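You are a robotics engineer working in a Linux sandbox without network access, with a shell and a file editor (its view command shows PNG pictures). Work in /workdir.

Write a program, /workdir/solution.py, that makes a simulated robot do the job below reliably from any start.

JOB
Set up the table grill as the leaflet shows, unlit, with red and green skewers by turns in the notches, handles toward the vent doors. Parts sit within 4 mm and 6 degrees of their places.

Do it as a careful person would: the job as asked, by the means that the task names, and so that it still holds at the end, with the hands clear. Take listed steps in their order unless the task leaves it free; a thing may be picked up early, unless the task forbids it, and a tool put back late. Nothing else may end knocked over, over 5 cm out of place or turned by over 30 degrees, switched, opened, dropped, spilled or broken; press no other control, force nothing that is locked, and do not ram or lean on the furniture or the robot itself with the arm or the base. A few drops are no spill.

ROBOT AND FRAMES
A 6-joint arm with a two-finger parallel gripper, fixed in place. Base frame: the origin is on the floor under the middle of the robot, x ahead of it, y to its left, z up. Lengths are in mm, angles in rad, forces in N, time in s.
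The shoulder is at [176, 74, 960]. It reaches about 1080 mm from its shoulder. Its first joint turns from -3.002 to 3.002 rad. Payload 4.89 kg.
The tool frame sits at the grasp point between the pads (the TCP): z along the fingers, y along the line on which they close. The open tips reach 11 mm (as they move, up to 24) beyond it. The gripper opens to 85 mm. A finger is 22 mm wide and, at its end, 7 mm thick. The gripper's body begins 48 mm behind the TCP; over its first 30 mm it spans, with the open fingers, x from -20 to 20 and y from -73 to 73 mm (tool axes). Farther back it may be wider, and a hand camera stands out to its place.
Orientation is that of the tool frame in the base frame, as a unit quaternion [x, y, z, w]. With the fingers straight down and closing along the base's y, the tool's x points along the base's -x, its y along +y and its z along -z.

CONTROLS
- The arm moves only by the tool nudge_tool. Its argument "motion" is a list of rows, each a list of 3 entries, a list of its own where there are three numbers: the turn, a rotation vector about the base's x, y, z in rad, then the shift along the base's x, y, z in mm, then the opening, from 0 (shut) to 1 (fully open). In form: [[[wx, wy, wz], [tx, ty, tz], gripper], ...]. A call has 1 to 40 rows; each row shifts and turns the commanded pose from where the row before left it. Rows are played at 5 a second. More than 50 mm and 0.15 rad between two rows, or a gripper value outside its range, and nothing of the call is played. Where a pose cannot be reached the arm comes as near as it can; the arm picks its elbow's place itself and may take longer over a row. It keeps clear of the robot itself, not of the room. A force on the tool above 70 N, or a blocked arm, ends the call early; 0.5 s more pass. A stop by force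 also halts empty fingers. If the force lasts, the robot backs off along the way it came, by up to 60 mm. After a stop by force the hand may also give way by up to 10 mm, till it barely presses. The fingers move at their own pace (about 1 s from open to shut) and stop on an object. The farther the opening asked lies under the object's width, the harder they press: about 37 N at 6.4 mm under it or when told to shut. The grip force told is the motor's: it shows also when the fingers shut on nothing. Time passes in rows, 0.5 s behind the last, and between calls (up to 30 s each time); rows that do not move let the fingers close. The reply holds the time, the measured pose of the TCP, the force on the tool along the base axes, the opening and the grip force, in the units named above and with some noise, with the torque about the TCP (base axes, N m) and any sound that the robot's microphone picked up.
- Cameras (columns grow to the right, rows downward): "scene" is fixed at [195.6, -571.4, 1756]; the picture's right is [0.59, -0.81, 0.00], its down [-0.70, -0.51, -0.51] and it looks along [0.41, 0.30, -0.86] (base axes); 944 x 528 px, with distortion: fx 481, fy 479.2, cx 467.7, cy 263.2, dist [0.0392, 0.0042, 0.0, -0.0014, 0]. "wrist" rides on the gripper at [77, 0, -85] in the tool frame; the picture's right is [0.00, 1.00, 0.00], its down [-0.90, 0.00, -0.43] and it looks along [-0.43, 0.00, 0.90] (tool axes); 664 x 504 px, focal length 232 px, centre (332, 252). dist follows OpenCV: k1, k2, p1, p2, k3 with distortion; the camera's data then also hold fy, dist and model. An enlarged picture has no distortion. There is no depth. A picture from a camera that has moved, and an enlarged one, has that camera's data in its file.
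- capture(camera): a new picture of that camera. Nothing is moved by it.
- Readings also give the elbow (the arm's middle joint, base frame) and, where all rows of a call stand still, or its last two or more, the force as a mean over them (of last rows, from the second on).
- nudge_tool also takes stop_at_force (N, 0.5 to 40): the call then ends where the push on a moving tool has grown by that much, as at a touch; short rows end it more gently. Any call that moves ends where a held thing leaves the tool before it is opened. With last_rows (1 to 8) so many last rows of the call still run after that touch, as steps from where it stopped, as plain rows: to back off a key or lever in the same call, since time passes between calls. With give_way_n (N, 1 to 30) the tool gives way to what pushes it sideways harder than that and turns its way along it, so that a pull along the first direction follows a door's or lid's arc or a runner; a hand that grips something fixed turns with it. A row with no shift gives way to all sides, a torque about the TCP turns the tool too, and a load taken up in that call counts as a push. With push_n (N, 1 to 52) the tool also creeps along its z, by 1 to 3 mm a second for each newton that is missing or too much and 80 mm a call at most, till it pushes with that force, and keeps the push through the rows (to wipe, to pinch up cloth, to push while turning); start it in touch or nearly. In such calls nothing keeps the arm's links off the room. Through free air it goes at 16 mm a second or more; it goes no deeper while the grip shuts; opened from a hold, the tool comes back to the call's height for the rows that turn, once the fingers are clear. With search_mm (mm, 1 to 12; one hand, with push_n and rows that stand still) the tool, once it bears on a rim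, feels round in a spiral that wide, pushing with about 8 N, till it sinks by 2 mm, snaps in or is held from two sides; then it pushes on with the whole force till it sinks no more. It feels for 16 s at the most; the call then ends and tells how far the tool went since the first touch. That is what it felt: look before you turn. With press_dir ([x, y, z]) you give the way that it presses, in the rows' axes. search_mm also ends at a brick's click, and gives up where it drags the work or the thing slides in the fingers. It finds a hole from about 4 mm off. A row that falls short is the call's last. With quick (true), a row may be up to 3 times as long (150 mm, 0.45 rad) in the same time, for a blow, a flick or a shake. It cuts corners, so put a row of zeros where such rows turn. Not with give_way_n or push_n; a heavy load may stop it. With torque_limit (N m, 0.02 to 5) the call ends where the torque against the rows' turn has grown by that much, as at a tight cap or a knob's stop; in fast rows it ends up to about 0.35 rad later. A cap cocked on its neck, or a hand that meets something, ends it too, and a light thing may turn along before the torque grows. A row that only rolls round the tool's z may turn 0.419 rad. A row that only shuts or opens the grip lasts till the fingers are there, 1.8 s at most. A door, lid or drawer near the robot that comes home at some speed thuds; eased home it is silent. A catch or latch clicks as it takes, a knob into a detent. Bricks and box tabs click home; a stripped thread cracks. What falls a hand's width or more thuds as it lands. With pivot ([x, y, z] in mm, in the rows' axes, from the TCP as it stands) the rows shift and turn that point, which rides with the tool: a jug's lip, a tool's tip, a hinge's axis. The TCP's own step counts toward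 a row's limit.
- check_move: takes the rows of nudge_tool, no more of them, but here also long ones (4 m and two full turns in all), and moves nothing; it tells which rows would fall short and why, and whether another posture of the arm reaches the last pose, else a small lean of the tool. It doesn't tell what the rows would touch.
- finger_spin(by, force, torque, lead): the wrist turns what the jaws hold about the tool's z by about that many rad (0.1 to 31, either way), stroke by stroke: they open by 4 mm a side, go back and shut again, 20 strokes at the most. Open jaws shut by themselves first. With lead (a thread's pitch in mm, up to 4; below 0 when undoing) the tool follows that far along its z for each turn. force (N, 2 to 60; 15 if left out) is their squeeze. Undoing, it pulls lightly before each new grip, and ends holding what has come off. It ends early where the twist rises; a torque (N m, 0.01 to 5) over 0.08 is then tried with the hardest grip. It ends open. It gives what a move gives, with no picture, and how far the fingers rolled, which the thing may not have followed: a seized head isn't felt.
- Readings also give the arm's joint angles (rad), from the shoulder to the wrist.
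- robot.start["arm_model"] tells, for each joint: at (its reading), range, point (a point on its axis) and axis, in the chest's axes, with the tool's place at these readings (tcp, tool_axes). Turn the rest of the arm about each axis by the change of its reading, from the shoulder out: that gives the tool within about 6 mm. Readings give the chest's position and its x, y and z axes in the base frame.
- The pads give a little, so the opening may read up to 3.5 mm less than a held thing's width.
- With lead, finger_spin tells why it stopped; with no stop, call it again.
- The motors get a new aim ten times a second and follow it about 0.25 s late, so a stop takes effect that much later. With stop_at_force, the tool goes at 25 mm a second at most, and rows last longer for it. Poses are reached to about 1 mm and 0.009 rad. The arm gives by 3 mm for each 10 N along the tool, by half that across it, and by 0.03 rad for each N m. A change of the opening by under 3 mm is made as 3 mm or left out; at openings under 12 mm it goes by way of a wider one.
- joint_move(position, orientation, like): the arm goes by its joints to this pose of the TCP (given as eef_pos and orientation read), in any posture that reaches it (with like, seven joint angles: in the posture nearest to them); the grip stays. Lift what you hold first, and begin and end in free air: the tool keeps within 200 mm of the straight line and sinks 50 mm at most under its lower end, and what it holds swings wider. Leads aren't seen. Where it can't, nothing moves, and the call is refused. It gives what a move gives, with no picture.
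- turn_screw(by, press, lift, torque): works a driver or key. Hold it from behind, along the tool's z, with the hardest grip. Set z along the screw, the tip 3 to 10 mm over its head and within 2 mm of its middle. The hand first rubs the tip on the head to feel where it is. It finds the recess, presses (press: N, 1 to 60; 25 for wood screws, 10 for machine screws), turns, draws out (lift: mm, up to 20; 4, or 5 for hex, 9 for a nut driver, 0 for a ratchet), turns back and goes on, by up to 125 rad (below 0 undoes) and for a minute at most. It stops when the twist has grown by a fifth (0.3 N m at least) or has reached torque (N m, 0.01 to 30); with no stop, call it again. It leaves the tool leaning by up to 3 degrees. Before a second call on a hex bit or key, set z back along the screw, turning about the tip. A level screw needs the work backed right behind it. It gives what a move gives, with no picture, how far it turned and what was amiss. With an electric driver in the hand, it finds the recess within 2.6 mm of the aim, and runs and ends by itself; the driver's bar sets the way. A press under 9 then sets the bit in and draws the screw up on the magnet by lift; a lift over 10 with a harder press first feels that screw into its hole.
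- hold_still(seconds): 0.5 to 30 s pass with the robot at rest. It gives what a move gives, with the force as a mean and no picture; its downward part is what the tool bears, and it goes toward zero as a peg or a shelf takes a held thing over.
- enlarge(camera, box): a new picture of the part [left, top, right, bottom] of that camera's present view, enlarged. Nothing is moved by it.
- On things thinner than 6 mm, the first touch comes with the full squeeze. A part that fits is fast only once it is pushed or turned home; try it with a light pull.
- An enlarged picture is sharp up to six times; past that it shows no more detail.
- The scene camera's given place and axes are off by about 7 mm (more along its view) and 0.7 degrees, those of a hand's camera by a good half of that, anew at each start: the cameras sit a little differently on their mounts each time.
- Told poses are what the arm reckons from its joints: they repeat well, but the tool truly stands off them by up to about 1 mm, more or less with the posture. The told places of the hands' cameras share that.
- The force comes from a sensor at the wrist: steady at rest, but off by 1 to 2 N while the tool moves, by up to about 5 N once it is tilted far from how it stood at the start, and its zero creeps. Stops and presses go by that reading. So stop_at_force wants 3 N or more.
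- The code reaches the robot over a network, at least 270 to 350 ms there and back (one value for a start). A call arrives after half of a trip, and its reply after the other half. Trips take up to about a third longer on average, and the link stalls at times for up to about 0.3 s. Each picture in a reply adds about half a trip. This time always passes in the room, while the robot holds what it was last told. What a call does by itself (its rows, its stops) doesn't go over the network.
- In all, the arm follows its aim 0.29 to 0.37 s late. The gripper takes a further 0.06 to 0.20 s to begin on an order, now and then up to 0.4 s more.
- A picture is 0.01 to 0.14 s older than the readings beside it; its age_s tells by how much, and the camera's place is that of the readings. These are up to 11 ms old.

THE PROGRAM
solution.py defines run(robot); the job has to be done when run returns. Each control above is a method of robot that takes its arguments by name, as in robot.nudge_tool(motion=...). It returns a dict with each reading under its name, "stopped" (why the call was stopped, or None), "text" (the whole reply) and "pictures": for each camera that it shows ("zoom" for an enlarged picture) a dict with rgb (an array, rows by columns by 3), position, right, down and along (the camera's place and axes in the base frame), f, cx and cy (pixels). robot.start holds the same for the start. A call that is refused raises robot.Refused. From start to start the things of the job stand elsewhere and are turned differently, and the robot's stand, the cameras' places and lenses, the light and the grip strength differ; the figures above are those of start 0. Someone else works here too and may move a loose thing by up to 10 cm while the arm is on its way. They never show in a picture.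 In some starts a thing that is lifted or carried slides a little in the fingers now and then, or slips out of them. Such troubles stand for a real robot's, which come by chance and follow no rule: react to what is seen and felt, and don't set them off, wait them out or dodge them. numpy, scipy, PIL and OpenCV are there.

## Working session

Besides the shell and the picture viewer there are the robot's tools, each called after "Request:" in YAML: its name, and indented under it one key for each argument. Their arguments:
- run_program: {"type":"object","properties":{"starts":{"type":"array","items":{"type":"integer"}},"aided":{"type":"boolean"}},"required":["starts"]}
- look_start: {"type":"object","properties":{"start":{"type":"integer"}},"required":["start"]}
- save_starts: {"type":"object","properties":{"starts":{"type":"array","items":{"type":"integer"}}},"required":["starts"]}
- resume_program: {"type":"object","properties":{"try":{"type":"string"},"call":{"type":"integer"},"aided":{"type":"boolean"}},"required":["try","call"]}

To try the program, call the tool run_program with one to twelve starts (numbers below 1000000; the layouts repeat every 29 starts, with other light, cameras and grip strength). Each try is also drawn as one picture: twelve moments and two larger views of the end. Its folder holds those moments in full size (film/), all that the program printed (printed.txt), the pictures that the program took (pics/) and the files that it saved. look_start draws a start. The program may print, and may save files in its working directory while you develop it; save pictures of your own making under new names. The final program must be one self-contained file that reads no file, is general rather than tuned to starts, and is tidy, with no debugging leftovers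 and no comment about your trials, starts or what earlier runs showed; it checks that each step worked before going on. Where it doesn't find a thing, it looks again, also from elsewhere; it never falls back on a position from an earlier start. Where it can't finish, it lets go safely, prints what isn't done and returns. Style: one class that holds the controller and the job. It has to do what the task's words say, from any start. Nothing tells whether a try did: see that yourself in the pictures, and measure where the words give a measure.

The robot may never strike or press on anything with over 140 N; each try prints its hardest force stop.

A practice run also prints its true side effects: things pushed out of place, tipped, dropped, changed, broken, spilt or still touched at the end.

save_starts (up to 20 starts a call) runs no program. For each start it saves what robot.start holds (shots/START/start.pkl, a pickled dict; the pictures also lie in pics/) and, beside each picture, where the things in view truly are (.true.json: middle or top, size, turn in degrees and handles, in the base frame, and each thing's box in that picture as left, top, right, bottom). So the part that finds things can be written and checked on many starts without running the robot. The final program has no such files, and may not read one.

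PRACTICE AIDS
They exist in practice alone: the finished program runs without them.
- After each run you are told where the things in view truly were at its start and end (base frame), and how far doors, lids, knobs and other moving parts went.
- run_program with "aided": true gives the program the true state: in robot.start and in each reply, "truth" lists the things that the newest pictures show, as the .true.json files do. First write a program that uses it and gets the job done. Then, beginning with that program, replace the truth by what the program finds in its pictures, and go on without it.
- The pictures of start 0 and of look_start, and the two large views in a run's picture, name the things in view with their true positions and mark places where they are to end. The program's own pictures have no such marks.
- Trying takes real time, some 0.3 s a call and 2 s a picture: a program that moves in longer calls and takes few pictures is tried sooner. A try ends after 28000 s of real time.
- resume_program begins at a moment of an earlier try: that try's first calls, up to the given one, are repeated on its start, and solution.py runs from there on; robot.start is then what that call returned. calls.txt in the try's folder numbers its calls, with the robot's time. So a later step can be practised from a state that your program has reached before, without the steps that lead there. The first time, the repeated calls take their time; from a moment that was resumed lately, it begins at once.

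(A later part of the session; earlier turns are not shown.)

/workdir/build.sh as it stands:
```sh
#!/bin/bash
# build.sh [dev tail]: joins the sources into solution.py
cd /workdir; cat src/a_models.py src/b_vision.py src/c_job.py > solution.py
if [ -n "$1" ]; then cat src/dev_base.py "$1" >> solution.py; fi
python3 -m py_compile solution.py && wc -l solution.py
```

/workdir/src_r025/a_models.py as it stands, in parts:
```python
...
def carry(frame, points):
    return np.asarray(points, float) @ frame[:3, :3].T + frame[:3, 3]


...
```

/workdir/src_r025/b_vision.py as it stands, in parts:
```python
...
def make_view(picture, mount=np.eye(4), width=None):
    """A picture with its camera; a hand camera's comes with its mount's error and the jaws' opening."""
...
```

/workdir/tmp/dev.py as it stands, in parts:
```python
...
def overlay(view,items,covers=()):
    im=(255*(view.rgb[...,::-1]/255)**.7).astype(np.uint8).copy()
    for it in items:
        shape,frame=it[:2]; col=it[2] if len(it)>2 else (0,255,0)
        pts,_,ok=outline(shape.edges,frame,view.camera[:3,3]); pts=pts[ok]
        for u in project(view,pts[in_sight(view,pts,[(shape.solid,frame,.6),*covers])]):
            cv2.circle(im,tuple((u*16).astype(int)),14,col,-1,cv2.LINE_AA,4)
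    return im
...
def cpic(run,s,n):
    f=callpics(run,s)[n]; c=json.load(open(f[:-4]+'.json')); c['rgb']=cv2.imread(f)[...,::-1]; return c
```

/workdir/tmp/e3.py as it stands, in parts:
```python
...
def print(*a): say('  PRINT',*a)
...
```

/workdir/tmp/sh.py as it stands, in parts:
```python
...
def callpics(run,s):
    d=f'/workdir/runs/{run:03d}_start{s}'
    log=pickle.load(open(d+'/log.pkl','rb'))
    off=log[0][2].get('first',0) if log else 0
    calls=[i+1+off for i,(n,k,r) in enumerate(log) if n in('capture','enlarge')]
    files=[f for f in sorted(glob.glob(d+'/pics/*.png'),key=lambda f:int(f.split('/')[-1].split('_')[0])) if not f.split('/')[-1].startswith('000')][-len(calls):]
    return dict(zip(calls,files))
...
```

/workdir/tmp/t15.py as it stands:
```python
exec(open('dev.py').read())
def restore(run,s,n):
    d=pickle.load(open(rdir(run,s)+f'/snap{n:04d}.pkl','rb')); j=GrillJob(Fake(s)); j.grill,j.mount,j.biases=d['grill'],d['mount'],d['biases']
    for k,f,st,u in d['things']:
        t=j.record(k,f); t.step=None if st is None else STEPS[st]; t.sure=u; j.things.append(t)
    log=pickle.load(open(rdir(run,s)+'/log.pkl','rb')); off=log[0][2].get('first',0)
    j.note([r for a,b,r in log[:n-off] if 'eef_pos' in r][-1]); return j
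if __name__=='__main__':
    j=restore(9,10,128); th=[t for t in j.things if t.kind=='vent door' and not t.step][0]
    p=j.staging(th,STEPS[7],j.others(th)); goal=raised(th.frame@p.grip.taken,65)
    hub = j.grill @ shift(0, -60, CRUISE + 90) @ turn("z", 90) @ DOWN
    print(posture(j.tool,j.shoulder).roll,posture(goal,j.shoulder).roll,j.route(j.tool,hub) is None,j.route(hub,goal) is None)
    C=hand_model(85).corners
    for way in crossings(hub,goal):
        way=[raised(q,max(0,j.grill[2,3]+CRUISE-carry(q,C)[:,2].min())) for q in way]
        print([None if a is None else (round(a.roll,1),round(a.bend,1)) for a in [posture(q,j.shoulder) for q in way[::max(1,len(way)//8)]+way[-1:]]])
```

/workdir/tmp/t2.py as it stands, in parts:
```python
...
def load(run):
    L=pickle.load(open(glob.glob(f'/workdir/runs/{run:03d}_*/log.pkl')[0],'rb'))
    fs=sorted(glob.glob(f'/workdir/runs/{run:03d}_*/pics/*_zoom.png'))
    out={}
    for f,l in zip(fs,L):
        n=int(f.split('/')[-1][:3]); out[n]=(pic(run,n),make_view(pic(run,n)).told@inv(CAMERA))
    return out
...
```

```bash
cd /workdir && python3 tmp/chk.py <<'E'
19|695 -297 -135|pan 677 -279 787 -134;grate 678 -280 809 -135;pot 754 -355 840;log 733 -252 816 651 -336 816 705 -224 816 623 -306 816;door 570 -259 800 -135 654 -173 801 -135;rail 644 -247 859 46 710 -311 859 -135;red 729 -197 864 -134 675 -250 864 -134;green 702 -223 864 -134 648 -277 864 -134
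20|587 -345 -135|pan 570 -327 787 45;grate 570 -328 809 -135;pot 646 -404 840;log 627 -299 816 543 -384 816 598 -272 816 514 -355 816;door 464 -306 801 -135 548 -221 800 -135;rail 537 -295 859 45 602 -361 859 -135;red 515 -354 864 -135 622 -246 864 -135;green 594 -272 864 -135 541 -326 864 -135
21|704 188 -89|pan 679 188 787 91;grate 679 187 809 -89;pot 788 189 840;log 699 246 816 700 130 816 659 245 816 660 128 816;door 590 126 800 -89 588 246 800 -89;rail 633 187 859 -89 725 189 859 -89;red 659 130 864 -89 655 282 864 -89;green 657 244 864 -89 658 168 864 -89
22|580 -410 -135|pan 562 -393 787 45;grate 563 -392 809 -135;pot 639 -469 840;log 506 -420 816 589 -337 816 617 -367 816 536 -447 816;door 541 -285 801 -135 456 -371 800 -135;rail 529 -360 859 -135 594 -425 859 -135;red 507 -418 864 -135 613 -309 864 -135;green 587 -337 864 -135 533 -391 864 -135
23|758 121 -88|pan 733 120 787 92;grate 734 121 809 -88;pot 842 124 840;log 752 179 816 755 62 816 711 178 816 715 61 816;door 645 58 800 -88 641 177 800 -88;rail 687 119 859 -88 779 122 859 -88;red 714 63 864 -88 708 215 864 -88;green 709 177 864 -88 712 101 864 -88
E
ls runs/026_start19 runs/026_start19/film | head -40
```

```text
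19 n 15 max mm 1.8 max deg 1 []
20 n 15 max mm 3.0 max deg 0 [('log', np.float64(3.0), 0)]
21 n 15 max mm 1.7 max deg 0 []
22 n 15 max mm 2.1 max deg 0 []
23 n 15 max mm 1.7 max deg 0 []
runs/026_start19:
calls.txt
film
film.png
pics
printed.txt
solution.py

runs/026_start19/film:
00_0s.png
01_39s.png
02_85s.png
03_124s.png
04_161s.png
05_229s.png
06_294s.png
07_424s.png
08_524s.png
09_732s.png
10_855s.png
11_955s.png
```

View /workdir/runs/026_start22/film.png

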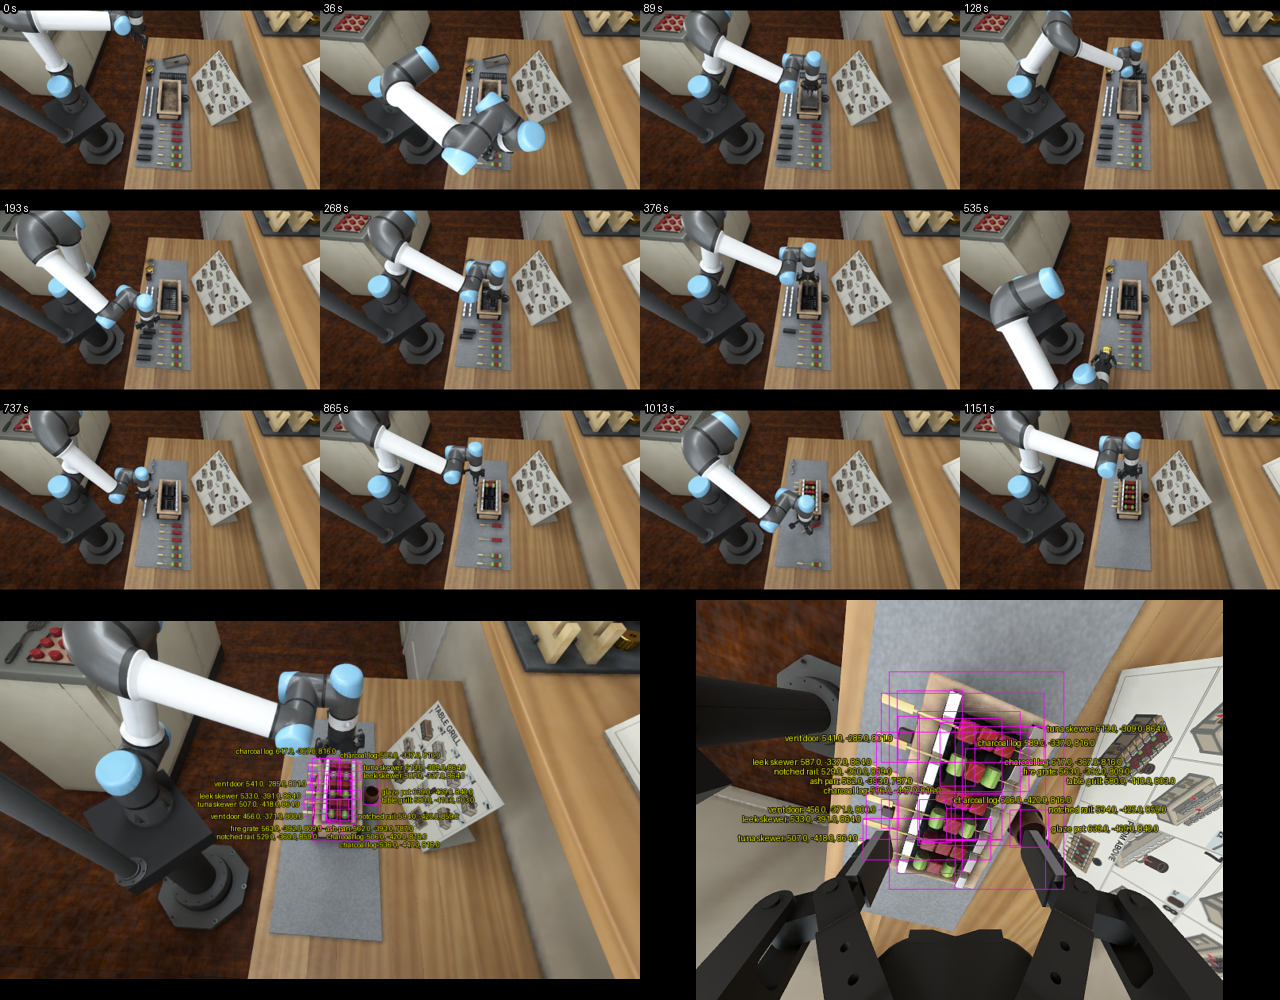

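```bash
cd /workdir && cat > tmp/endv.py <<'E'
import sys,glob,cv2,numpy as np
rows=[]
for d in sys.argv[1:]:
    fs=sorted(glob.glob(f'/workdir/runs/{d}/pics/*.png'),key=lambda f:int(f.split('/')[-1].split('_')[0]))
    im=cv2.imread(fs[-2]); im=cv2.resize(im,(498,378),interpolation=cv2.INTER_AREA); cv2.putText(im,d[4:],(5,20),0,.7,(0,255,255),2); rows.append(im)
while len(rows)%3: rows.append(rows[0]*0)
cv2.imwrite('/workdir/tmp/m.png',np.vstack([np.hstack(rows[i:i+3]) for i in range(0,len(rows),3)]))
E
python3 tmp/endv.py 026_start19 026_start20 026_start21 026_start22 026_start23
```

```text
(no output)
```

View /workdir/tmp/m.png

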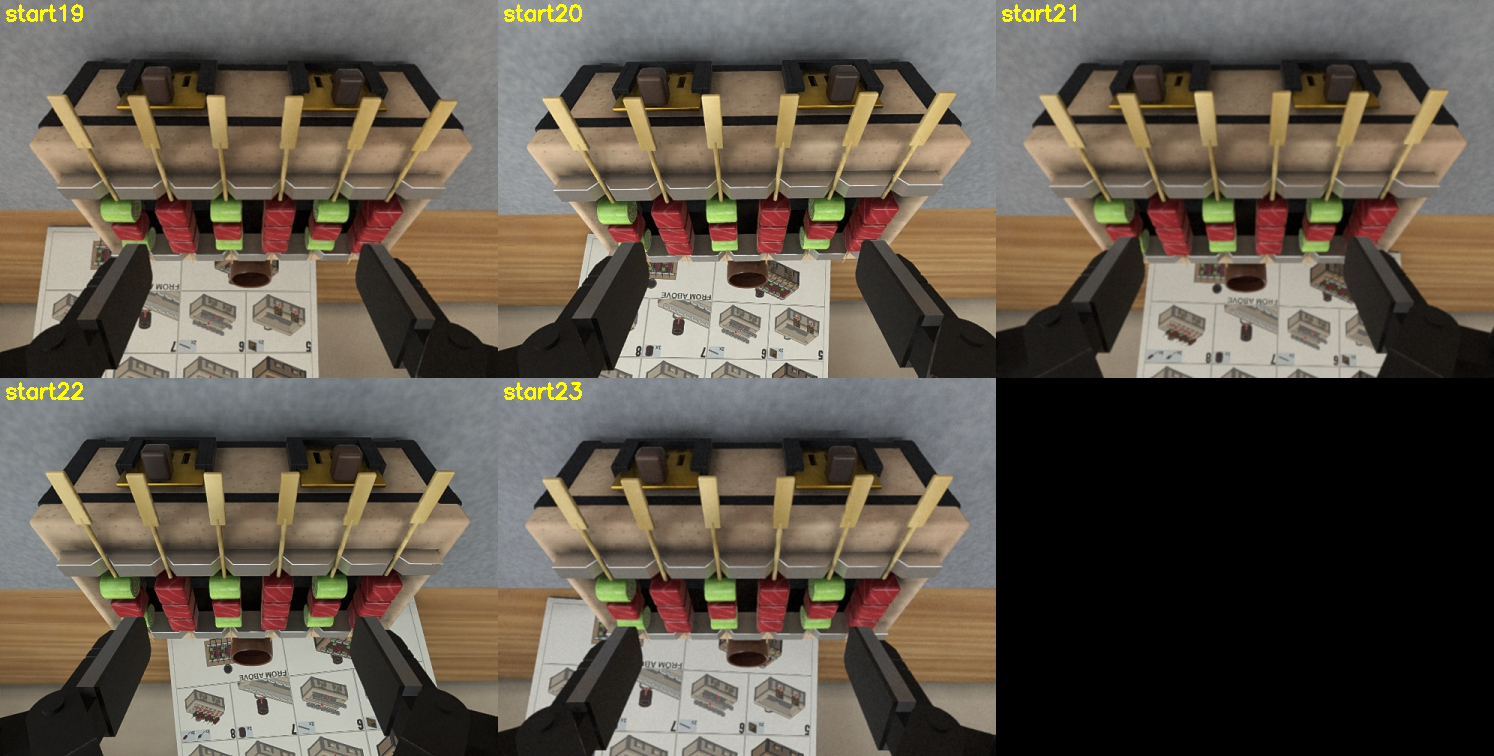

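Request:
run_program:
  starts: [24,25,26,27,28]

```text
start 24: the program ran to its end; ended at 1139 s after 540 calls; force stops 0; side effects: none; picture: runs/027_start24/film.png
truly, at the start (base frame, mm): table grill middle [505.0, -336.0, 803.0], turned -135.0 degrees; ash pan middle [771.0, 25.0, 759.0], turned -150.0 degrees; fire grate middle [676.0, -167.0, 759.0], turned -45.0 degrees; glaze pot middle [499.0, -87.0, 774.0], turned -98.0 degrees; charcoal log middle [251.0, -364.0, 761.0], turned -114.0 degrees; charcoal log middle [206.0, -409.0, 761.0], turned -114.0 degrees; charcoal log middle [160.0, -454.0, 761.0], turned -114.0 degrees; charcoal log middle [115.0, -499.0, 761.0], turned -114.0 degrees; vent door middle [632.0, 100.0, 750.0], turned -1.0 degrees; vent door middle [558.0, -16.0, 761.0], turned -98.0 degrees; notched rail middle [369.0, -199.0, 759.0], turned -135.0 degrees; notched rail middle [398.0, -227.0, 759.0], turned -135.0 degrees; tuna skewer middle [390.0, -468.0, 758.0], turned -135.0 degrees; leek skewer middle [288.0, -569.0, 758.0], turned -135.0 degrees; tuna skewer middle [356.0, -502.0, 758.0], turned -135.0 degrees; leek skewer middle [254.0, -603.0, 758.0], turned -135.0 degrees
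truly, at the end (base frame, mm): table grill middle [505.0, -336.0, 803.0], turned -135.0 degrees; ash pan middle [489.0, -318.0, 787.0], turned -135.0 degrees; fire grate middle [489.0, -318.0, 809.0], turned -136.0 degrees; glaze pot middle [565.0, -395.0, 840.0], turned -119.0 degrees; charcoal log middle [543.0, -292.0, 816.0], turned 133.0 degrees; charcoal log middle [460.0, -374.0, 816.0], turned 133.0 degrees; charcoal log middle [515.0, -263.0, 816.0], turned 133.0 degrees; charcoal log middle [432.0, -345.0, 816.0], turned 133.0 degrees; vent door middle [382.0, -296.0, 800.0], turned -135.0 degrees; vent door middle [467.0, -212.0, 800.0], turned -135.0 degrees; notched rail middle [455.0, -285.0, 859.0], turned -135.0 degrees; notched rail middle [521.0, -351.0, 859.0], turned -135.0 degrees; tuna skewer middle [432.0, -343.0, 864.0], turned -135.0 degrees; leek skewer middle [513.0, -263.0, 864.0], turned -135.0 degrees; tuna skewer middle [539.0, -235.0, 864.0], turned -135.0 degrees; leek skewer middle [459.0, -316.0, 864.0], turned -135.0 degrees
Setback: the fingers didn't get the log
The grill is set up.

start 25: the program ran to its end; ended at 729 s after 298 calls; force stops 0; side effects: none; picture: runs/027_start25/film.png
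truly, at the start (base frame, mm): table grill middle [713.0, -146.0, 803.0], turned -136.0 degrees; ash pan middle [998.0, 123.0, 759.0], turned -46.0 degrees; fire grate middle [885.0, 21.0, 759.0], turned -46.0 degrees; glaze pot middle [710.0, 100.0, 774.0], turned -67.0 degrees; charcoal log middle [458.0, -170.0, 761.0], turned -167.0 degrees; charcoal log middle [412.0, -215.0, 761.0], turned -167.0 degrees; charcoal log middle [366.0, -260.0, 761.0], turned -167.0 degrees; charcoal log middle [320.0, -304.0, 761.0], turned -167.0 degrees; vent door middle [828.0, 268.0, 747.0], turned -177.0 degrees; vent door middle [799.0, 189.0, 775.0], turned -136.0 degrees; notched rail middle [579.0, -8.0, 759.0], turned -136.0 degrees; notched rail middle [593.0, -37.0, 759.0], turned 47.0 degrees; tuna skewer middle [596.0, -276.0, 758.0], turned -136.0 degrees; leek skewer middle [492.0, -377.0, 758.0], turned -136.0 degrees; tuna skewer middle [561.0, -310.0, 758.0], turned -136.0 degrees; leek skewer middle [476.0, -437.0, 758.0], turned -141.0 degrees
truly, at the end (base frame, mm): table grill middle [713.0, -146.0, 803.0], turned -136.0 degrees; glaze pot middle [710.0, 100.0, 774.0], turned -67.0 degrees; charcoal log middle [668.0, -183.0, 816.0], turned -85.0 degrees; vent door middle [828.0, 268.0, 747.0], turned -177.0 degrees; vent door middle [799.0, 189.0, 775.0], turned -136.0 degrees; notched rail middle [579.0, -8.0, 759.0], turned -136.0 degrees; notched rail middle [593.0, -37.0, 759.0], turned 47.0 degrees; leek skewer middle [492.0, -377.0, 758.0], turned -136.0 degrees; leek skewer middle [476.0, -437.0, 758.0], turned -141.0 degrees; tuna skewer middle [527.0, -343.0, 758.0], turned -136.0 degrees; leek skewer middle [423.0, -444.0, 758.0], turned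 -136.0 degrees; grey heat board middle [682.0, -114.0, 755.0], turned -136.0 degrees
Setback: the fingers didn't get the log
Setback: the fingers didn't get the vent door
Setback: the fingers didn't get the vent door
Setback: the fingers didn't get the vent door
Setback: the fingers didn't get the vent door
Setback: the fingers didn't get the vent door
Setback: the fingers didn't get the vent door
Setback: the fingers didn't get the vent door
Setback: the fingers didn't get the vent door
Not in place: vent door, vent door, rail, rail, glaze pot, red skewer, green skewer, red skewer, green skewer, red skewer, green skewer

start 26: the program ran to its end; ended at 1050 s after 497 calls; force stops 0; side effects: none; picture: runs/027_start26/film.png
truly, at the start (base frame, mm): table grill middle [615.0, -304.0, 803.0], turned -135.0 degrees; ash pan middle [939.0, -11.0, 759.0], turned -137.0 degrees; fire grate middle [785.0, -134.0, 759.0], turned -45.0 degrees; glaze pot middle [636.0, -71.0, 774.0], turned 124.0 degrees; charcoal log middle [361.0, -332.0, 761.0], turned -167.0 degrees; charcoal log middle [315.0, -378.0, 761.0], turned -167.0 degrees; charcoal log middle [270.0, -423.0, 761.0], turned -167.0 degrees; charcoal log middle [225.0, -468.0, 761.0], turned -167.0 degrees; vent door middle [804.0, 106.0, 761.0], turned 139.0 degrees; vent door middle [721.0, 65.0, 753.0], turned 63.0 degrees; notched rail middle [479.0, -168.0, 759.0], turned -135.0 degrees; notched rail middle [507.0, -196.0, 759.0], turned -135.0 degrees; tuna skewer middle [500.0, -436.0, 758.0], turned -135.0 degrees; leek skewer middle [398.0, -538.0, 758.0], turned -135.0 degrees; tuna skewer middle [466.0, -470.0, 758.0], turned -135.0 degrees; leek skewer middle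 [364.0, -572.0, 758.0], turned -135.0 degrees
truly, at the end (base frame, mm): table grill middle [615.0, -304.0, 803.0], turned -135.0 degrees; ash pan middle [598.0, -286.0, 787.0], turned -135.0 degrees; fire grate middle [598.0, -286.0, 809.0], turned -135.0 degrees; glaze pot middle [674.0, -362.0, 840.0], turned 106.0 degrees; charcoal log middle [654.0, -261.0, 816.0], turned 133.0 degrees; charcoal log middle [570.0, -343.0, 816.0], turned 133.0 degrees; charcoal log middle [624.0, -232.0, 816.0], turned 133.0 degrees; charcoal log middle [542.0, -313.0, 816.0], turned 133.0 degrees; vent door middle [576.0, -180.0, 800.0], turned -135.0 degrees; vent door middle [491.0, -265.0, 800.0], turned -135.0 degrees; notched rail middle [565.0, -253.0, 859.0], turned -135.0 degrees; notched rail middle [631.0, -318.0, 859.0], turned -135.0 degrees; tuna skewer middle [543.0, -312.0, 864.0], turned -135.0 degrees; leek skewer middle [623.0, -231.0, 864.0], turned -134.0 degrees; tuna skewer middle [649.0, -203.0, 864.0], turned -134.0 degrees; leek skewer middle [569.0, -284.0, 864.0], turned -135.0 degrees
The grill is set up.

start 27: the program ran to its end; ended at 1076 s after 484 calls; force stops 0; side effects: none; picture: runs/027_start27/film.png
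truly, at the start (base frame, mm): table grill middle [650.0, 170.0, 803.0], turned -90.0 degrees; ash pan middle [682.0, 604.0, 759.0], turned -90.0 degrees; fire grate middle [650.0, 410.0, 759.0], turned 0.0 degrees; glaze pot middle [449.0, 391.0, 774.0], turned 164.0 degrees; charcoal log middle [490.0, -30.0, 761.0], turned -127.0 degrees; charcoal log middle [490.0, -94.0, 761.0], turned -127.0 degrees; charcoal log middle [490.0, -158.0, 761.0], turned -127.0 degrees; charcoal log middle [490.0, -222.0, 761.0], turned -127.0 degrees; vent door middle [432.0, 541.0, 747.0], turned -132.0 degrees; vent door middle [436.0, 472.0, 752.0], turned 18.0 degrees; notched rail middle [457.0, 170.0, 759.0], turned -90.0 degrees; notched rail middle [497.0, 170.0, 759.0], turned -90.0 degrees; tuna skewer middle [683.0, 6.0, 758.0], turned 90.0 degrees; leek skewer middle [662.0, -149.0, 758.0], turned -90.0 degrees; tuna skewer middle [690.0, -44.0, 758.0], turned -88.0 degrees; leek skewer middle [662.0, -197.0, 758.0], turned -90.0 degrees
truly, at the end (base frame, mm): table grill middle [650.0, 170.0, 803.0], turned -90.0 degrees; ash pan middle [625.0, 171.0, 787.0], turned -90.0 degrees; fire grate middle [626.0, 170.0, 809.0], turned -90.0 degrees; glaze pot middle [734.0, 170.0, 840.0], turned 128.0 degrees; charcoal log middle [646.0, 230.0, 816.0], turned 176.0 degrees; charcoal log middle [646.0, 110.0, 816.0], turned 176.0 degrees; charcoal log middle [605.0, 228.0, 816.0], turned 176.0 degrees; charcoal log middle [606.0, 111.0, 816.0], turned 176.0 degrees; vent door middle [535.0, 230.0, 800.0], turned -90.0 degrees; vent door middle [535.0, 110.0, 800.0], turned -90.0 degrees; notched rail middle [579.0, 170.0, 859.0], turned -90.0 degrees; notched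 rail middle [671.0, 170.0, 859.0], turned -90.0 degrees; tuna skewer middle [604.0, 265.0, 864.0], turned -90.0 degrees; leek skewer middle [604.0, 227.0, 864.0], turned -90.0 degrees; tuna skewer middle [602.0, 189.0, 864.0], turned -90.0 degrees; leek skewer middle [603.0, 151.0, 864.0], turned -90.0 degrees
Setback: the fingers didn't get the fire grate
The grill is set up.

start 28: the program ran to its end; ended at 414 s after 196 calls; force stops 0; side effects: none; picture: runs/027_start28/film.png
truly, at the start (base frame, mm): table grill middle [429.0, -559.0, 803.0], turned 178.0 degrees; ash pan middle [850.0, -587.0, 759.0], turned -13.0 degrees; fire grate middle [668.0, -568.0, 759.0], turned -92.0 degrees; glaze pot middle [648.0, -380.0, 774.0], turned -117.0 degrees; charcoal log middle [234.0, -393.0, 761.0], turned 149.0 degrees; charcoal log middle [170.0, -391.0, 761.0], turned 149.0 degrees; charcoal log middle [106.0, -389.0, 761.0], turned 149.0 degrees; charcoal log middle [42.0, -387.0, 761.0], turned 149.0 degrees; vent door middle [851.0, -341.0, 746.0], turned -83.0 degrees; vent door middle [742.0, -380.0, 760.0], turned 91.0 degrees; notched rail middle [435.0, -367.0, 759.0], turned 178.0 degrees; notched rail middle [433.0, -407.0, 759.0], turned 178.0 degrees; tuna skewer middle [253.0, -566.0, 758.0], turned 178.0 degrees; leek skewer middle [109.0, -561.0, 758.0], turned 178.0 degrees; leek skewer middle [61.0, -560.0, 758.0], turned 178.0 degrees; tuna skewer middle [157.0, -563.0, 758.0], turned 178.0 degrees
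truly, at the end (base frame, mm): table grill middle [429.0, -559.0, 803.0], turned 178.0 degrees; ash pan middle [429.0, -535.0, 787.0], turned 178.0 degrees; fire grate middle [430.0, -535.0, 809.0], turned 178.0 degrees; glaze pot middle [648.0, -380.0, 774.0], turned -117.0 degrees; charcoal log middle [486.0, -556.0, 816.0], turned 127.0 degrees; charcoal log middle [371.0, -554.0, 816.0], turned 127.0 degrees; charcoal log middle [488.0, -517.0, 816.0], turned 127.0 degrees; charcoal log middle [42.0, -387.0, 761.0], turned 88.0 degrees; vent door middle [851.0, -341.0, 746.0], turned -83.0 degrees; vent door middle [742.0, -379.0, 760.0], turned 91.0 degrees; notched rail middle [435.0, -367.0, 759.0], turned 178.0 degrees; notched rail middle [433.0, -407.0, 759.0], turned 178.0 degrees; tuna skewer middle [253.0, -566.0, 758.0], turned 178.0 degrees; leek skewer middle [109.0, -561.0, 758.0], turned 178.0 degrees; tuna skewer middle [205.0, -565.0, 758.0], turned 178.0 degrees; leek skewer middle [61.0, -560.0, 758.0], turned 178.0 degrees
Setback: the fire grate slipped out of the fingers
Setback: the arm didn't get there (None)
Setback: the arm didn't get there (None)
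Setback: the arm didn't get there (None)
Setback: the arm didn't get there (None)
Setback: the arm didn't get there (None)
Setback: the arm didn't get there (None)
Setback: the arm didn't get there (None)
Setback: the arm didn't get there (None)
Not in place: log, vent door, vent door, rail, rail, glaze pot, red skewer, green skewer, red skewer, green skewer, red skewer, green skewer
```

```bash
cd /workdir && python3 tmp/chk.py <<'E'
24|505 -336 -135|pan 489 -318 787 -135;grate 489 -318 809 -136;pot 565 -395 840;log 543 -292 816 460 -374 816 515 -263 816 432 -345 816;door 382 -296 800 -135 467 -212 800 -135;rail 455 -285 859 -135 521 -351 859 -135;red 432 -343 864 -135 539 -235 864 -135;green 513 -263 864 -135 459 -316 864 -135
26|615 -304 -135|pan 598 -286 787 -135;grate 598 -286 809 -135;pot 674 -362 840;log 654 -261 816 570 -343 816 624 -232 816 542 -313 816;door 576 -180 800 -135 491 -265 800 -135;rail 565 -253 859 -135 631 -318 859 -135;red 543 -312 864 -135 649 -203 864 -134;green 623 -231 864 -134 569 -284 864 -135
27|650 170 -90|pan 625 171 787 -90;grate 626 170 809 -90;pot 734 170 840;log 646 230 816 646 110 816 605 228 816 606 111 816;door 535 230 800 -90 535 110 800 -90;rail 579 170 859 -90 671 170 859 -90;red 604 265 864 -90 602 189 864 -90;green 604 227 864 -90 603 151 864 -90
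E
tail -32 runs/027_start28/calls.txt | cut -c1-200; echo; tail -14 runs/027_start25/calls.txt | cut -c1-200; ls runs/027_start25/pics | tail -12
```

```text
24 n 15 max mm 1.9 max deg 1 []
26 n 15 max mm 2.2 max deg 1 []
27 n 15 max mm 2.3 max deg 0 []
165 357.6 s nudge_tool
166 362.8 s nudge_tool
167 363.1 s enlarge
168 364.0 s enlarge
169 365.5 s nudge_tool
170 366.9 s nudge_tool
171 368.3 s nudge_tool
172 371.8 s nudge_tool
173 373.2 s nudge_tool
174 379.4 s nudge_tool
175 380.9 s nudge_tool
176 382.7 s nudge_tool
177 384.5 s nudge_tool
178 386.8 s nudge_tool
179 387.1 s enlarge
180 391.8 s nudge_tool
181 393.0 s nudge_tool
182 394.6 s nudge_tool
183 395.7 s nudge_tool
184 397.3 s nudge_tool
185 398.4 s nudge_tool
186 400.0 s nudge_tool
187 401.2 s nudge_tool
188 402.8 s nudge_tool
189 403.9 s nudge_tool
190 405.7 s nudge_tool
191 406.8 s nudge_tool
192 408.4 s nudge_tool
193 409.6 s nudge_tool
194 411.2 s nudge_tool
195 412.4 s nudge_tool
196 413.8 s nudge_tool

285 692.2 s nudge_tool
286 697.2 s nudge_tool
287 699.5 s nudge_tool
288 699.9 s enlarge
289 704.7 s nudge_tool
290 705.1 s enlarge
291 716.5 s nudge_tool
292 716.9 s enlarge
293 719.2 s nudge_tool
294 720.8 s nudge_tool
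295 723.7 s nudge_tool
296 725.7 s nudge_tool
297 727.6 s nudge_tool
298 729.2 s nudge_tool
321_zoom.json
321_zoom.png
323_zoom.json
323_zoom.png
325_zoom.json
325_zoom.png
334_zoom.json
334_zoom.png
336_zoom.json
336_zoom.png
338_zoom.json
338_zoom.png
```

View /workdir/runs/027_start28/film.png

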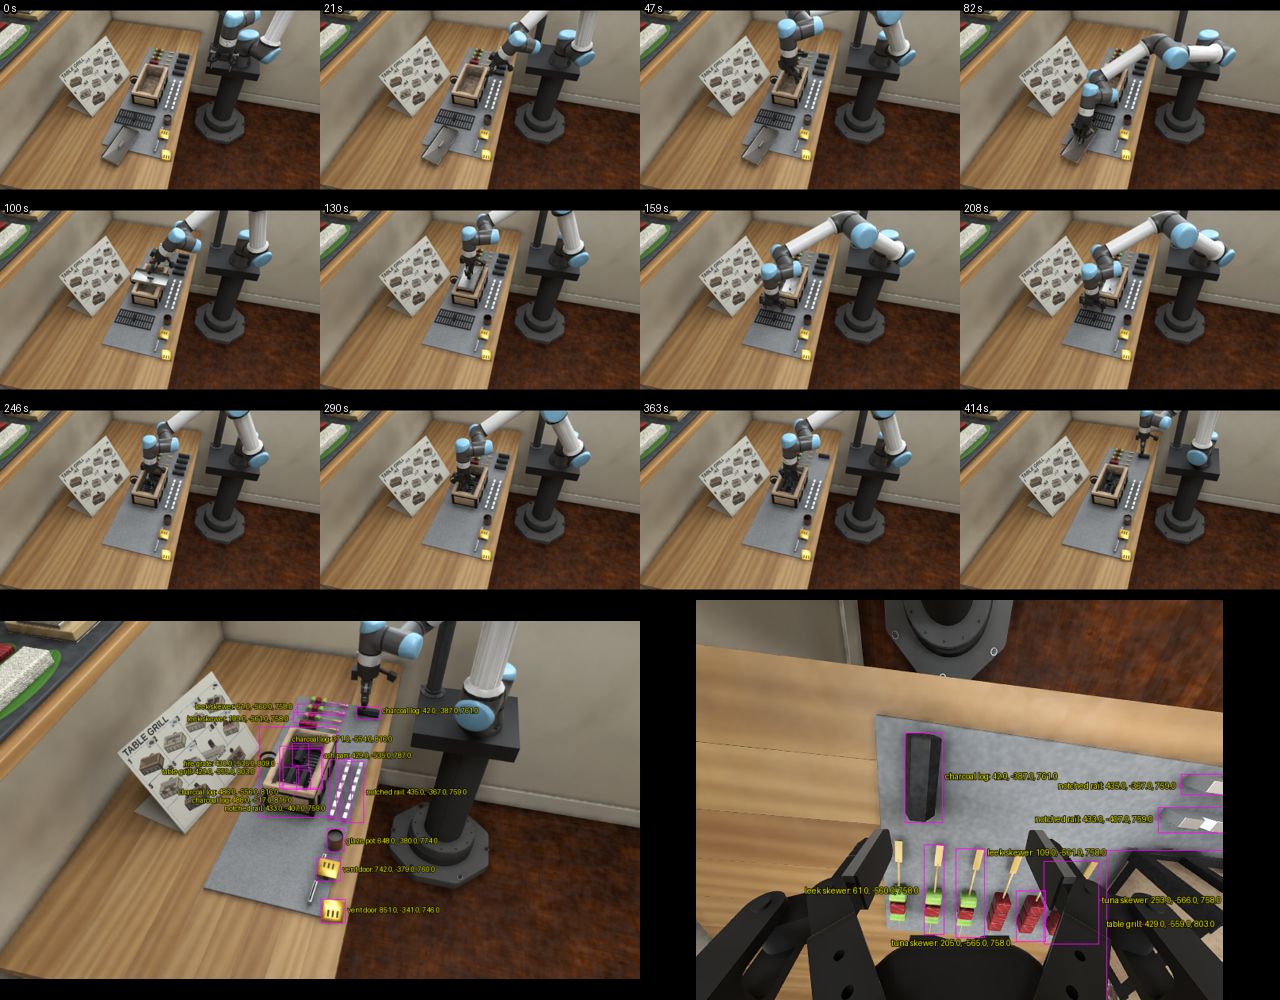

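```bash
cd /workdir && cp solution.py tmp/clean_r026.py && ./build.sh tmp/e2.py
```

```text
1726 solution.py
```

Request:
run_program:
  starts: [28,25]
  aided: true

```text
start 28: the program ran to its end; ended at 360 s after 175 calls; force stops 0; side effects: none; picture: runs/028_start28/film.png
truly, at the start (base frame, mm): table grill middle [429.0, -559.0, 803.0], turned 178.0 degrees; ash pan middle [850.0, -587.0, 759.0], turned -13.0 degrees; fire grate middle [668.0, -568.0, 759.0], turned -92.0 degrees; glaze pot middle [648.0, -380.0, 774.0], turned -117.0 degrees; charcoal log middle [234.0, -393.0, 761.0], turned 149.0 degrees; charcoal log middle [170.0, -391.0, 761.0], turned 149.0 degrees; charcoal log middle [106.0, -389.0, 761.0], turned 149.0 degrees; charcoal log middle [42.0, -387.0, 761.0], turned 149.0 degrees; vent door middle [851.0, -341.0, 746.0], turned -83.0 degrees; vent door middle [742.0, -380.0, 760.0], turned 91.0 degrees; notched rail middle [435.0, -367.0, 759.0], turned 178.0 degrees; notched rail middle [433.0, -407.0, 759.0], turned 178.0 degrees; tuna skewer middle [253.0, -566.0, 758.0], turned 178.0 degrees; leek skewer middle [109.0, -561.0, 758.0], turned 178.0 degrees; leek skewer middle [61.0, -560.0, 758.0], turned 178.0 degrees; tuna skewer middle [157.0, -563.0, 758.0], turned 178.0 degrees
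truly, at the end (base frame, mm): table grill middle [429.0, -559.0, 803.0], turned 178.0 degrees; ash pan middle [429.0, -536.0, 787.0], turned 178.0 degrees; fire grate middle [430.0, -535.0, 809.0], turned 178.0 degrees; glaze pot middle [648.0, -380.0, 774.0], turned -117.0 degrees; charcoal log middle [488.0, -557.0, 816.0], turned 105.0 degrees; charcoal log middle [370.0, -554.0, 816.0], turned 105.0 degrees; charcoal log middle [489.0, -516.0, 816.0], turned 105.0 degrees; charcoal log middle [42.0, -387.0, 761.0], turned 88.0 degrees; vent door middle [851.0, -341.0, 746.0], turned -83.0 degrees; vent door middle [742.0, -379.0, 760.0], turned 91.0 degrees; notched rail middle [435.0, -367.0, 759.0], turned 178.0 degrees; notched rail middle [433.0, -407.0, 759.0], turned 178.0 degrees; tuna skewer middle [253.0, -566.0, 758.0], turned 178.0 degrees; leek skewer middle [109.0, -561.0, 758.0], turned 178.0 degrees; tuna skewer middle [205.0, -565.0, 758.0], turned 178.0 degrees; leek skewer middle [61.0, -560.0, 758.0], turned 178.0 degrees

start 25: the program ran to its end; ended at 725 s after 295 calls; force stops 0; side effects: none; picture: runs/028_start25/film.png
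truly, at the start (base frame, mm): table grill middle [713.0, -146.0, 803.0], turned -136.0 degrees; ash pan middle [998.0, 123.0, 759.0], turned -46.0 degrees; fire grate middle [885.0, 21.0, 759.0], turned -46.0 degrees; glaze pot middle [710.0, 100.0, 774.0], turned -67.0 degrees; charcoal log middle [458.0, -170.0, 761.0], turned -167.0 degrees; charcoal log middle [412.0, -215.0, 761.0], turned -167.0 degrees; charcoal log middle [366.0, -260.0, 761.0], turned -167.0 degrees; charcoal log middle [320.0, -304.0, 761.0], turned -167.0 degrees; vent door middle [828.0, 268.0, 747.0], turned -177.0 degrees; vent door middle [799.0, 189.0, 775.0], turned -136.0 degrees; notched rail middle [579.0, -8.0, 759.0], turned -136.0 degrees; notched rail middle [593.0, -37.0, 759.0], turned 47.0 degrees; tuna skewer middle [596.0, -276.0, 758.0], turned -136.0 degrees; leek skewer middle [492.0, -377.0, 758.0], turned -136.0 degrees; tuna skewer middle [561.0, -310.0, 758.0], turned -136.0 degrees; leek skewer middle [476.0, -437.0, 758.0], turned -141.0 degrees
truly, at the end (base frame, mm): table grill middle [713.0, -146.0, 803.0], turned -136.0 degrees; glaze pot middle [710.0, 100.0, 774.0], turned -67.0 degrees; charcoal log middle [668.0, -183.0, 816.0], turned -53.0 degrees; vent door middle [828.0, 268.0, 747.0], turned -177.0 degrees; vent door middle [799.0, 189.0, 775.0], turned -136.0 degrees; notched rail middle [579.0, -8.0, 759.0], turned -136.0 degrees; notched rail middle [593.0, -37.0, 759.0], turned 47.0 degrees; leek skewer middle [492.0, -377.0, 758.0], turned -136.0 degrees; leek skewer middle [476.0, -437.0, 758.0], turned -141.0 degrees; tuna skewer middle [527.0, -343.0, 758.0], turned -136.0 degrees; leek skewer middle [423.0, -444.0, 758.0], turned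 -136.0 degrees; grey heat board middle [682.0, -114.0, 755.0], turned -136.0 degrees
```

```bash
cd /workdir && python3 - <<'E'
import pickle,numpy as np
L=pickle.load(open('runs/028_start28/log.pkl','rb'))
for n in (157,158,159,160,161):
    name,kw,r=L[n]
    print(n+1,name,len(kw.get('motion',[])),np.sum([m[1] for m in kw.get('motion',[[0,[0,0,0]]])],0).round(),r['text'][:700].replace('\n',' | '))
E
tail -22 runs/028_start28/dev.txt | cut -c1-150 | head -8;  awk '/INSTALL vent/{f=1} f' runs/028_start25/dev.txt | grep -v PRINT | cut -c1-160 | head -24
```

```text
158 nudge_tool 19 [-447.  128.  -64.] clock: 337.5 | eef_pos: [77.7, -398.0, 846.7] | orientation: [0.67, 0.743, 0.001, -0.002] | contact_force: [-0.2, -0.7, 0.4] | ft_torque: [0.12, -0.02, 0.0] | gripper_width: 84.8 | gripper_force: 0.1 | joint angles: [-1.868, 0.044, 0.0, 2.381, 2.423, 1.574, -0.4] | elbow: [60.9, -20.2, 1385.0] | out of reach, approached as far as the arm can: row 16 (row 16: the arm would meet the robot's body; short by 38.0 mm and 0.122 rad) | joints allow a turn about the tool's z of: [3.316, -2.618] | chest position: [0.1, 0.1, 960.2] | chest axes: [[1.0, 0.0, 0.0], [0.0, 1.0, 0.0], [0.0, 0.0, 1.0]]
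159 nudge_tool 2 [-36.  11.  -5.] clock: 338.7 | eef_pos: [78.0, -398.1, 846.7] | orientation: [0.67, 0.743, 0.001, -0.002] | contact_force: [-0.2, -0.5, 1.2] | ft_torque: [0.09, -0.03, 0.0] | gripper_width: 84.8 | gripper_force: 0.0 | joint angles: [-1.866, 0.044, 0.0, 2.381, 2.423, 1.574, -0.4] | elbow: [60.9, -20.2, 1385.0] | out of reach, approached as far as the arm can: row 1 (row 1: the arm would meet the robot's body; short by 38.0 mm and 0.14 rad) | joints allow a turn about the tool's z of: [3.316, -2.618] | chest position: [0.1, 0.1, 960.2] | chest axes: [[1.0, 0.0, 0.0], [0.0, 1.0, 0.0], [0.0, 0.0, 1.0]]
160 nudge_tool 13 [-32.  14.   4.] clock: 340.2 | eef_pos: [77.7, -397.1, 846.8] | orientation: [0.676, 0.737, 0.0, -0.002] | contact_force: [0.0, -0.5, 0.5] | ft_torque: [0.09, 0.0, 0.02] | gripper_width: 84.8 | gripper_force: 0.0 | joint angles: [-1.868, 0.042, 0.0, 2.382, 2.423, 1.574, -0.382] | elbow: [62.0, -19.1, 1385.1] | out of reach, approached as far as the arm can: row 3 (row 3: the arm would meet the robot's body; short by 4.0 mm and 0.105 rad) | joints allow a turn about the tool's z of: [3.316, -2.618] | chest position: [0.1, 0.1, 960.2] | chest axes: [[1.0, 0.0, 0.0], [0.0, 1.0, 0.0], [0.0, 0.0, 1.0]]
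161 nudge_tool 8 [-32.  13.   4.] clock: 341.4 | eef_pos: [77.7, -397.1, 846.8] | orientation: [0.676, 0.737, 0.0, -0.002] | contact_force: [0.1, -1.0, 0.6] | ft_torque: [0.14, 0.01, 0.02] | gripper_width: 84.8 | gripper_force: 0.0 | joint angles: [-1.868, 0.042, 0.0, 2.382, 2.423, 1.574, -0.382] | elbow: [62.0, -19.1, 1385.1] | out of reach, approached as far as the arm can: row 1 (row 1: the arm would meet the robot's body; short by 5.0 mm and 0.14 rad) | joints allow a turn about the tool's z of: [3.316, -2.618] | chest position: [0.1, 0.1, 960.2] | chest axes: [[1.0, 0.0, 0.0], [0.0, 1.0, 0.0], [0.0, 0.0, 1.0]]
162 nudge_tool 17 [-31.  11.   4.] clock: 343.0 | eef_pos: [76.8, -397.2, 846.8] | orientation: [0.679, 0.734, 0.0, -0.002] | contact_force: [0.8, -0.4, 0.6] | ft_torque: [0.07, 0.12, 0.02] | gripper_width: 84.8 | gripper_force: 0.0 | joint angles: [-1.869, 0.042, 0.0, 2.382, 2.423, 1.574, -0.377] | elbow: [61.0, -19.0, 1385.0] | out of reach, approached as far as the arm can: row 3 (row 3: the arm would meet the robot's body; short by 3.0 mm and 0.105 rad) | joints allow a turn about the tool's z of: [0.0, -2.618] | chest position: [0.1, 0.1, 960.2] | chest axes: [[1.0, 0.0, 0.0], [0.0, 1.0, 0.0], [0.0, 0.0, 1.0]]
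[165 t347]  locate [ 392.6  -134.     13.4     0.     -0.     90.39] 0.72
[165 t347]    SETBACK the arm didn't get there (None)
  PRINT Setback: the arm didn't get there (None)
[165 t347] INSTALL log [ 58.  -20.3]
[167 t350]  locate [ 392.6  -134.     13.4     0.     -0.     90.39] 0.72
[167 t350]    SETBACK the arm didn't get there (None)
  PRINT Setback: the arm didn't get there (None)
[167 t350] INSTALL log [ 58.  -20.3]
[180 t400] INSTALL vent door [-60.  -80.2]
[190 t420]  stock rail:0.86 rail:0.85 red s:0.78 red s:0.76 green:0.74 red s:0.73 green:0.72 green:0.69 vent :0.65 glaze:0.47
[196 t451]  search_grill [(array([-351.54, -170.73,    1.24,  -32.53,  -85.05,  115.36]), np.float64(0.52))]
[200 t462]  locate [-351.91 -170.65    1.17  -32.99  -84.6   116.06] 0.56
[200 t462]  plan c2.9 w16 lean 38/36 roll -1.2/0.6 in 3.8 out 5.0@26 lift 0 at [-351.91 -170.65    1.17]
[202 t470]  approach 0.53 [-0.  0.  0. -0.  0. -0.]
[207 t481]    SETBACK the fingers didn't get the vent door
[207 t481] INSTALL vent door [-60.  -80.2]
[213 t499]  locate [-352.08 -170.56    1.07  -32.96  -84.69  116.02] 0.54
[213 t499]  plan c3.8 w16 lean 38/36 roll 2.0/-2.5 in 3.7 out 5.0@26 lift 0 at [-352.08 -170.56    1.07]
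[215 t510]  approach 0.43 [ 0. -0.  0. -0. -0.  0.]
[220 t521]    SETBACK the fingers didn't get the vent door
[220 t521] INSTALL vent door [-60.  -80.2]
[225 t533]  locate [-351.99 -170.67    1.45  -32.77  -84.55  116.2 ] 0.51
[225 t533]  plan c3.9 w16 lean 14/59 roll -1.4/0.5 in 5.7 out 5.0@26 lift 0 at [-351.99 -170.67    1.45]
[227 t540]  approach 0.55 [ 0.  0.  0. -0. -0. -0.]
[232 t551]    SETBACK the fingers didn't get the vent door
[232 t551] INSTALL vent door [-60.  -80.2]
[237 t563]  locate [-351.74 -170.72    2.09  -33.43  -84.82  116.2 ] 0.56
[237 t563]  plan c4.6 w16 lean 23/51 roll 1.8/-2.6 in 6.0 out 5.0@26 lift 0 at [-351.74 -170.72    2.09]
[239 t574]  approach 0.49 [ 0.  0.  0.  0. -0.  0.]
[244 t586]    SETBACK the fingers didn't get the vent door
[244 t586] INSTALL vent door [-60.  -80.2]
[249 t598]  locate [-351.77 -170.75    1.25  -33.13  -84.46  116.19] 0.56
```

```bash
cd /workdir/tmp && cat > t39.py <<'E'
exec(open("t26.py").read().rsplit("if __name__",1)[0])
j=restore(28,25,207); cs=[c for c in callpics(28,25) if 190<c<=204]; print(cs)
D=[t for t in j.things if t.kind=='vent door']
for t in D: print(six(inv(j.grill)@t.frame), carry(t.frame,t.shape.middle).round(), carry(inv(j.grill)@t.frame,t.shape.middle).round())
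print('true',carry(inv(j.grill),[(828,268,747),(799,189,775)]).round())
ims=[]
for c in (196,198,200,202):
    v=make_view(cpic(28,25,c),j.mount,85); ims+=[overlay(v,[])[:,:], overlay(v,[(t.shape,t.frame) for t in D])]
ims=[ims[2],ims[4],ims[6],ims[3],ims[5],ims[7]]
ims=[cv2.resize(i,(498,378),interpolation=cv2.INTER_AREA) for i in ims]
cv2.imwrite('m.png',np.vstack([np.hstack(ims[:3]),np.hstack(ims[3:])]))
E
OMP_NUM_THREADS=1 python3 t39.py
```

```text
Traceback (most recent call last):
  File "/workdir/tmp/t39.py", line 2, in <module>
    j=restore(28,25,207); cs=[c for c in callpics(28,25) if 190<c<=204]; print(cs)
  File "<string>", line 3, in restore
  File "<string>", line 32, in __init__
FileNotFoundError: [Errno 2] No such file or directory: '/workdir/shots/25/start.pkl'
```

View /workdir/tmp/m.png

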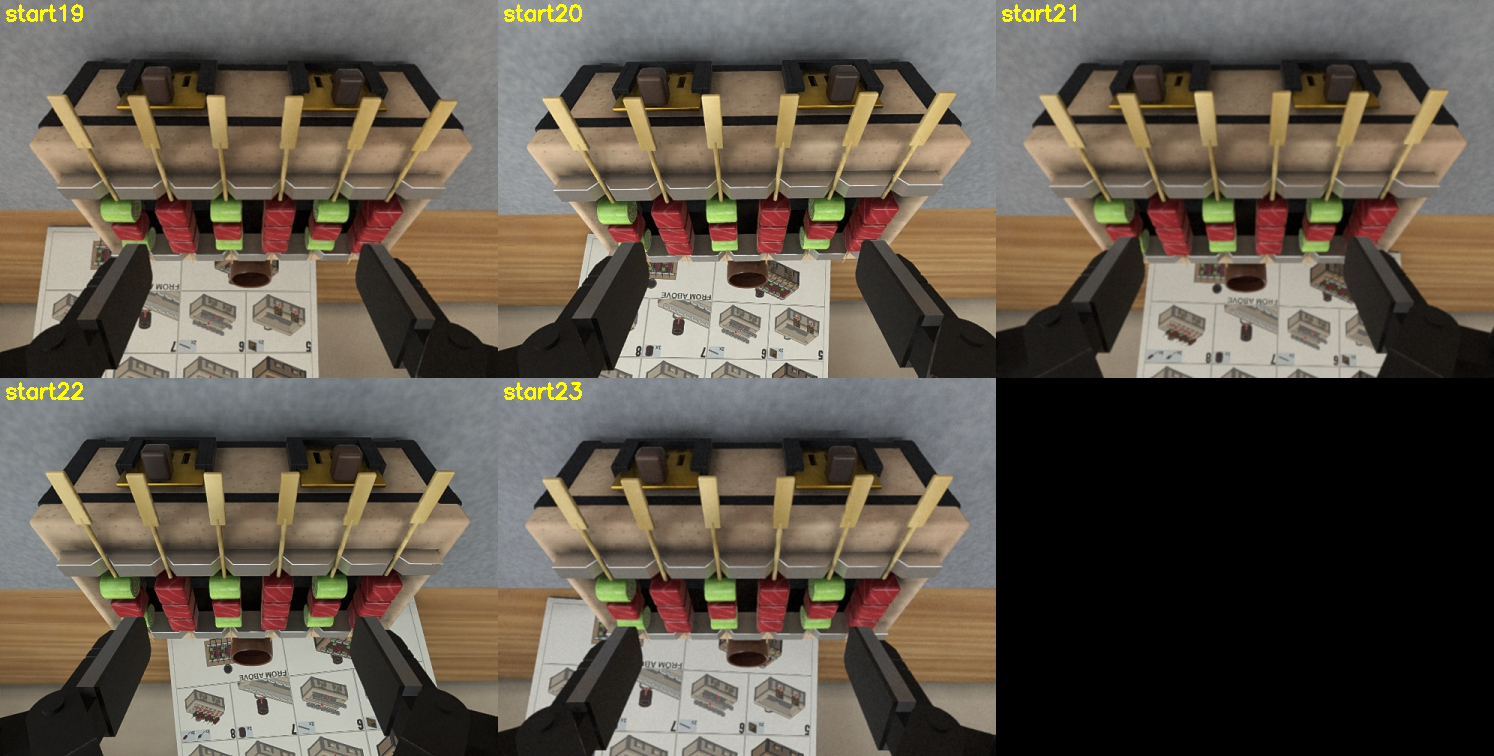

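Request:
save_starts:
  starts: [19,20,21,22,23,24,25,26,27,28]

```text
shots/19: start.pkl, pics/000_scene.true.json, pics/000_wrist.true.json
shots/20: start.pkl, pics/000_scene.true.json, pics/000_wrist.true.json
shots/21: start.pkl, pics/000_scene.true.json, pics/000_wrist.true.json
shots/22: start.pkl, pics/000_scene.true.json, pics/000_wrist.true.json
shots/23: start.pkl, pics/000_scene.true.json, pics/000_wrist.true.json
shots/24: start.pkl, pics/000_scene.true.json, pics/000_wrist.true.json
shots/25: start.pkl, pics/000_scene.true.json, pics/000_wrist.true.json
shots/26: start.pkl, pics/000_scene.true.json, pics/000_wrist.true.json
shots/27: start.pkl, pics/000_scene.true.json, pics/000_wrist.true.json
shots/28: start.pkl, pics/000_scene.true.json, pics/000_wrist.true.json
```

```bash
cd /workdir/tmp && ls ../shots | tr '\n' ' '; OMP_NUM_THREADS=1 python3 t39.py
```

```text
0 1 10 11 12 13 14 15 16 17 18 19 2 20 21 22 23 24 25 26 27 28 3 4 5 6 7 8 9 [192, 194, 196, 198, 200, 202]
[-352.17 -170.69   -0.35   67.25  -26.54  -34.7 ] [829. 267. 749.] [-371. -192.   -1.]
[-351.91 -170.65    1.17  -32.99  -84.6   116.06] [829. 261. 768.] [-367. -188.   19.]
true [[-371. -194.   -3.]
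 [-295. -157.   25.]]
```

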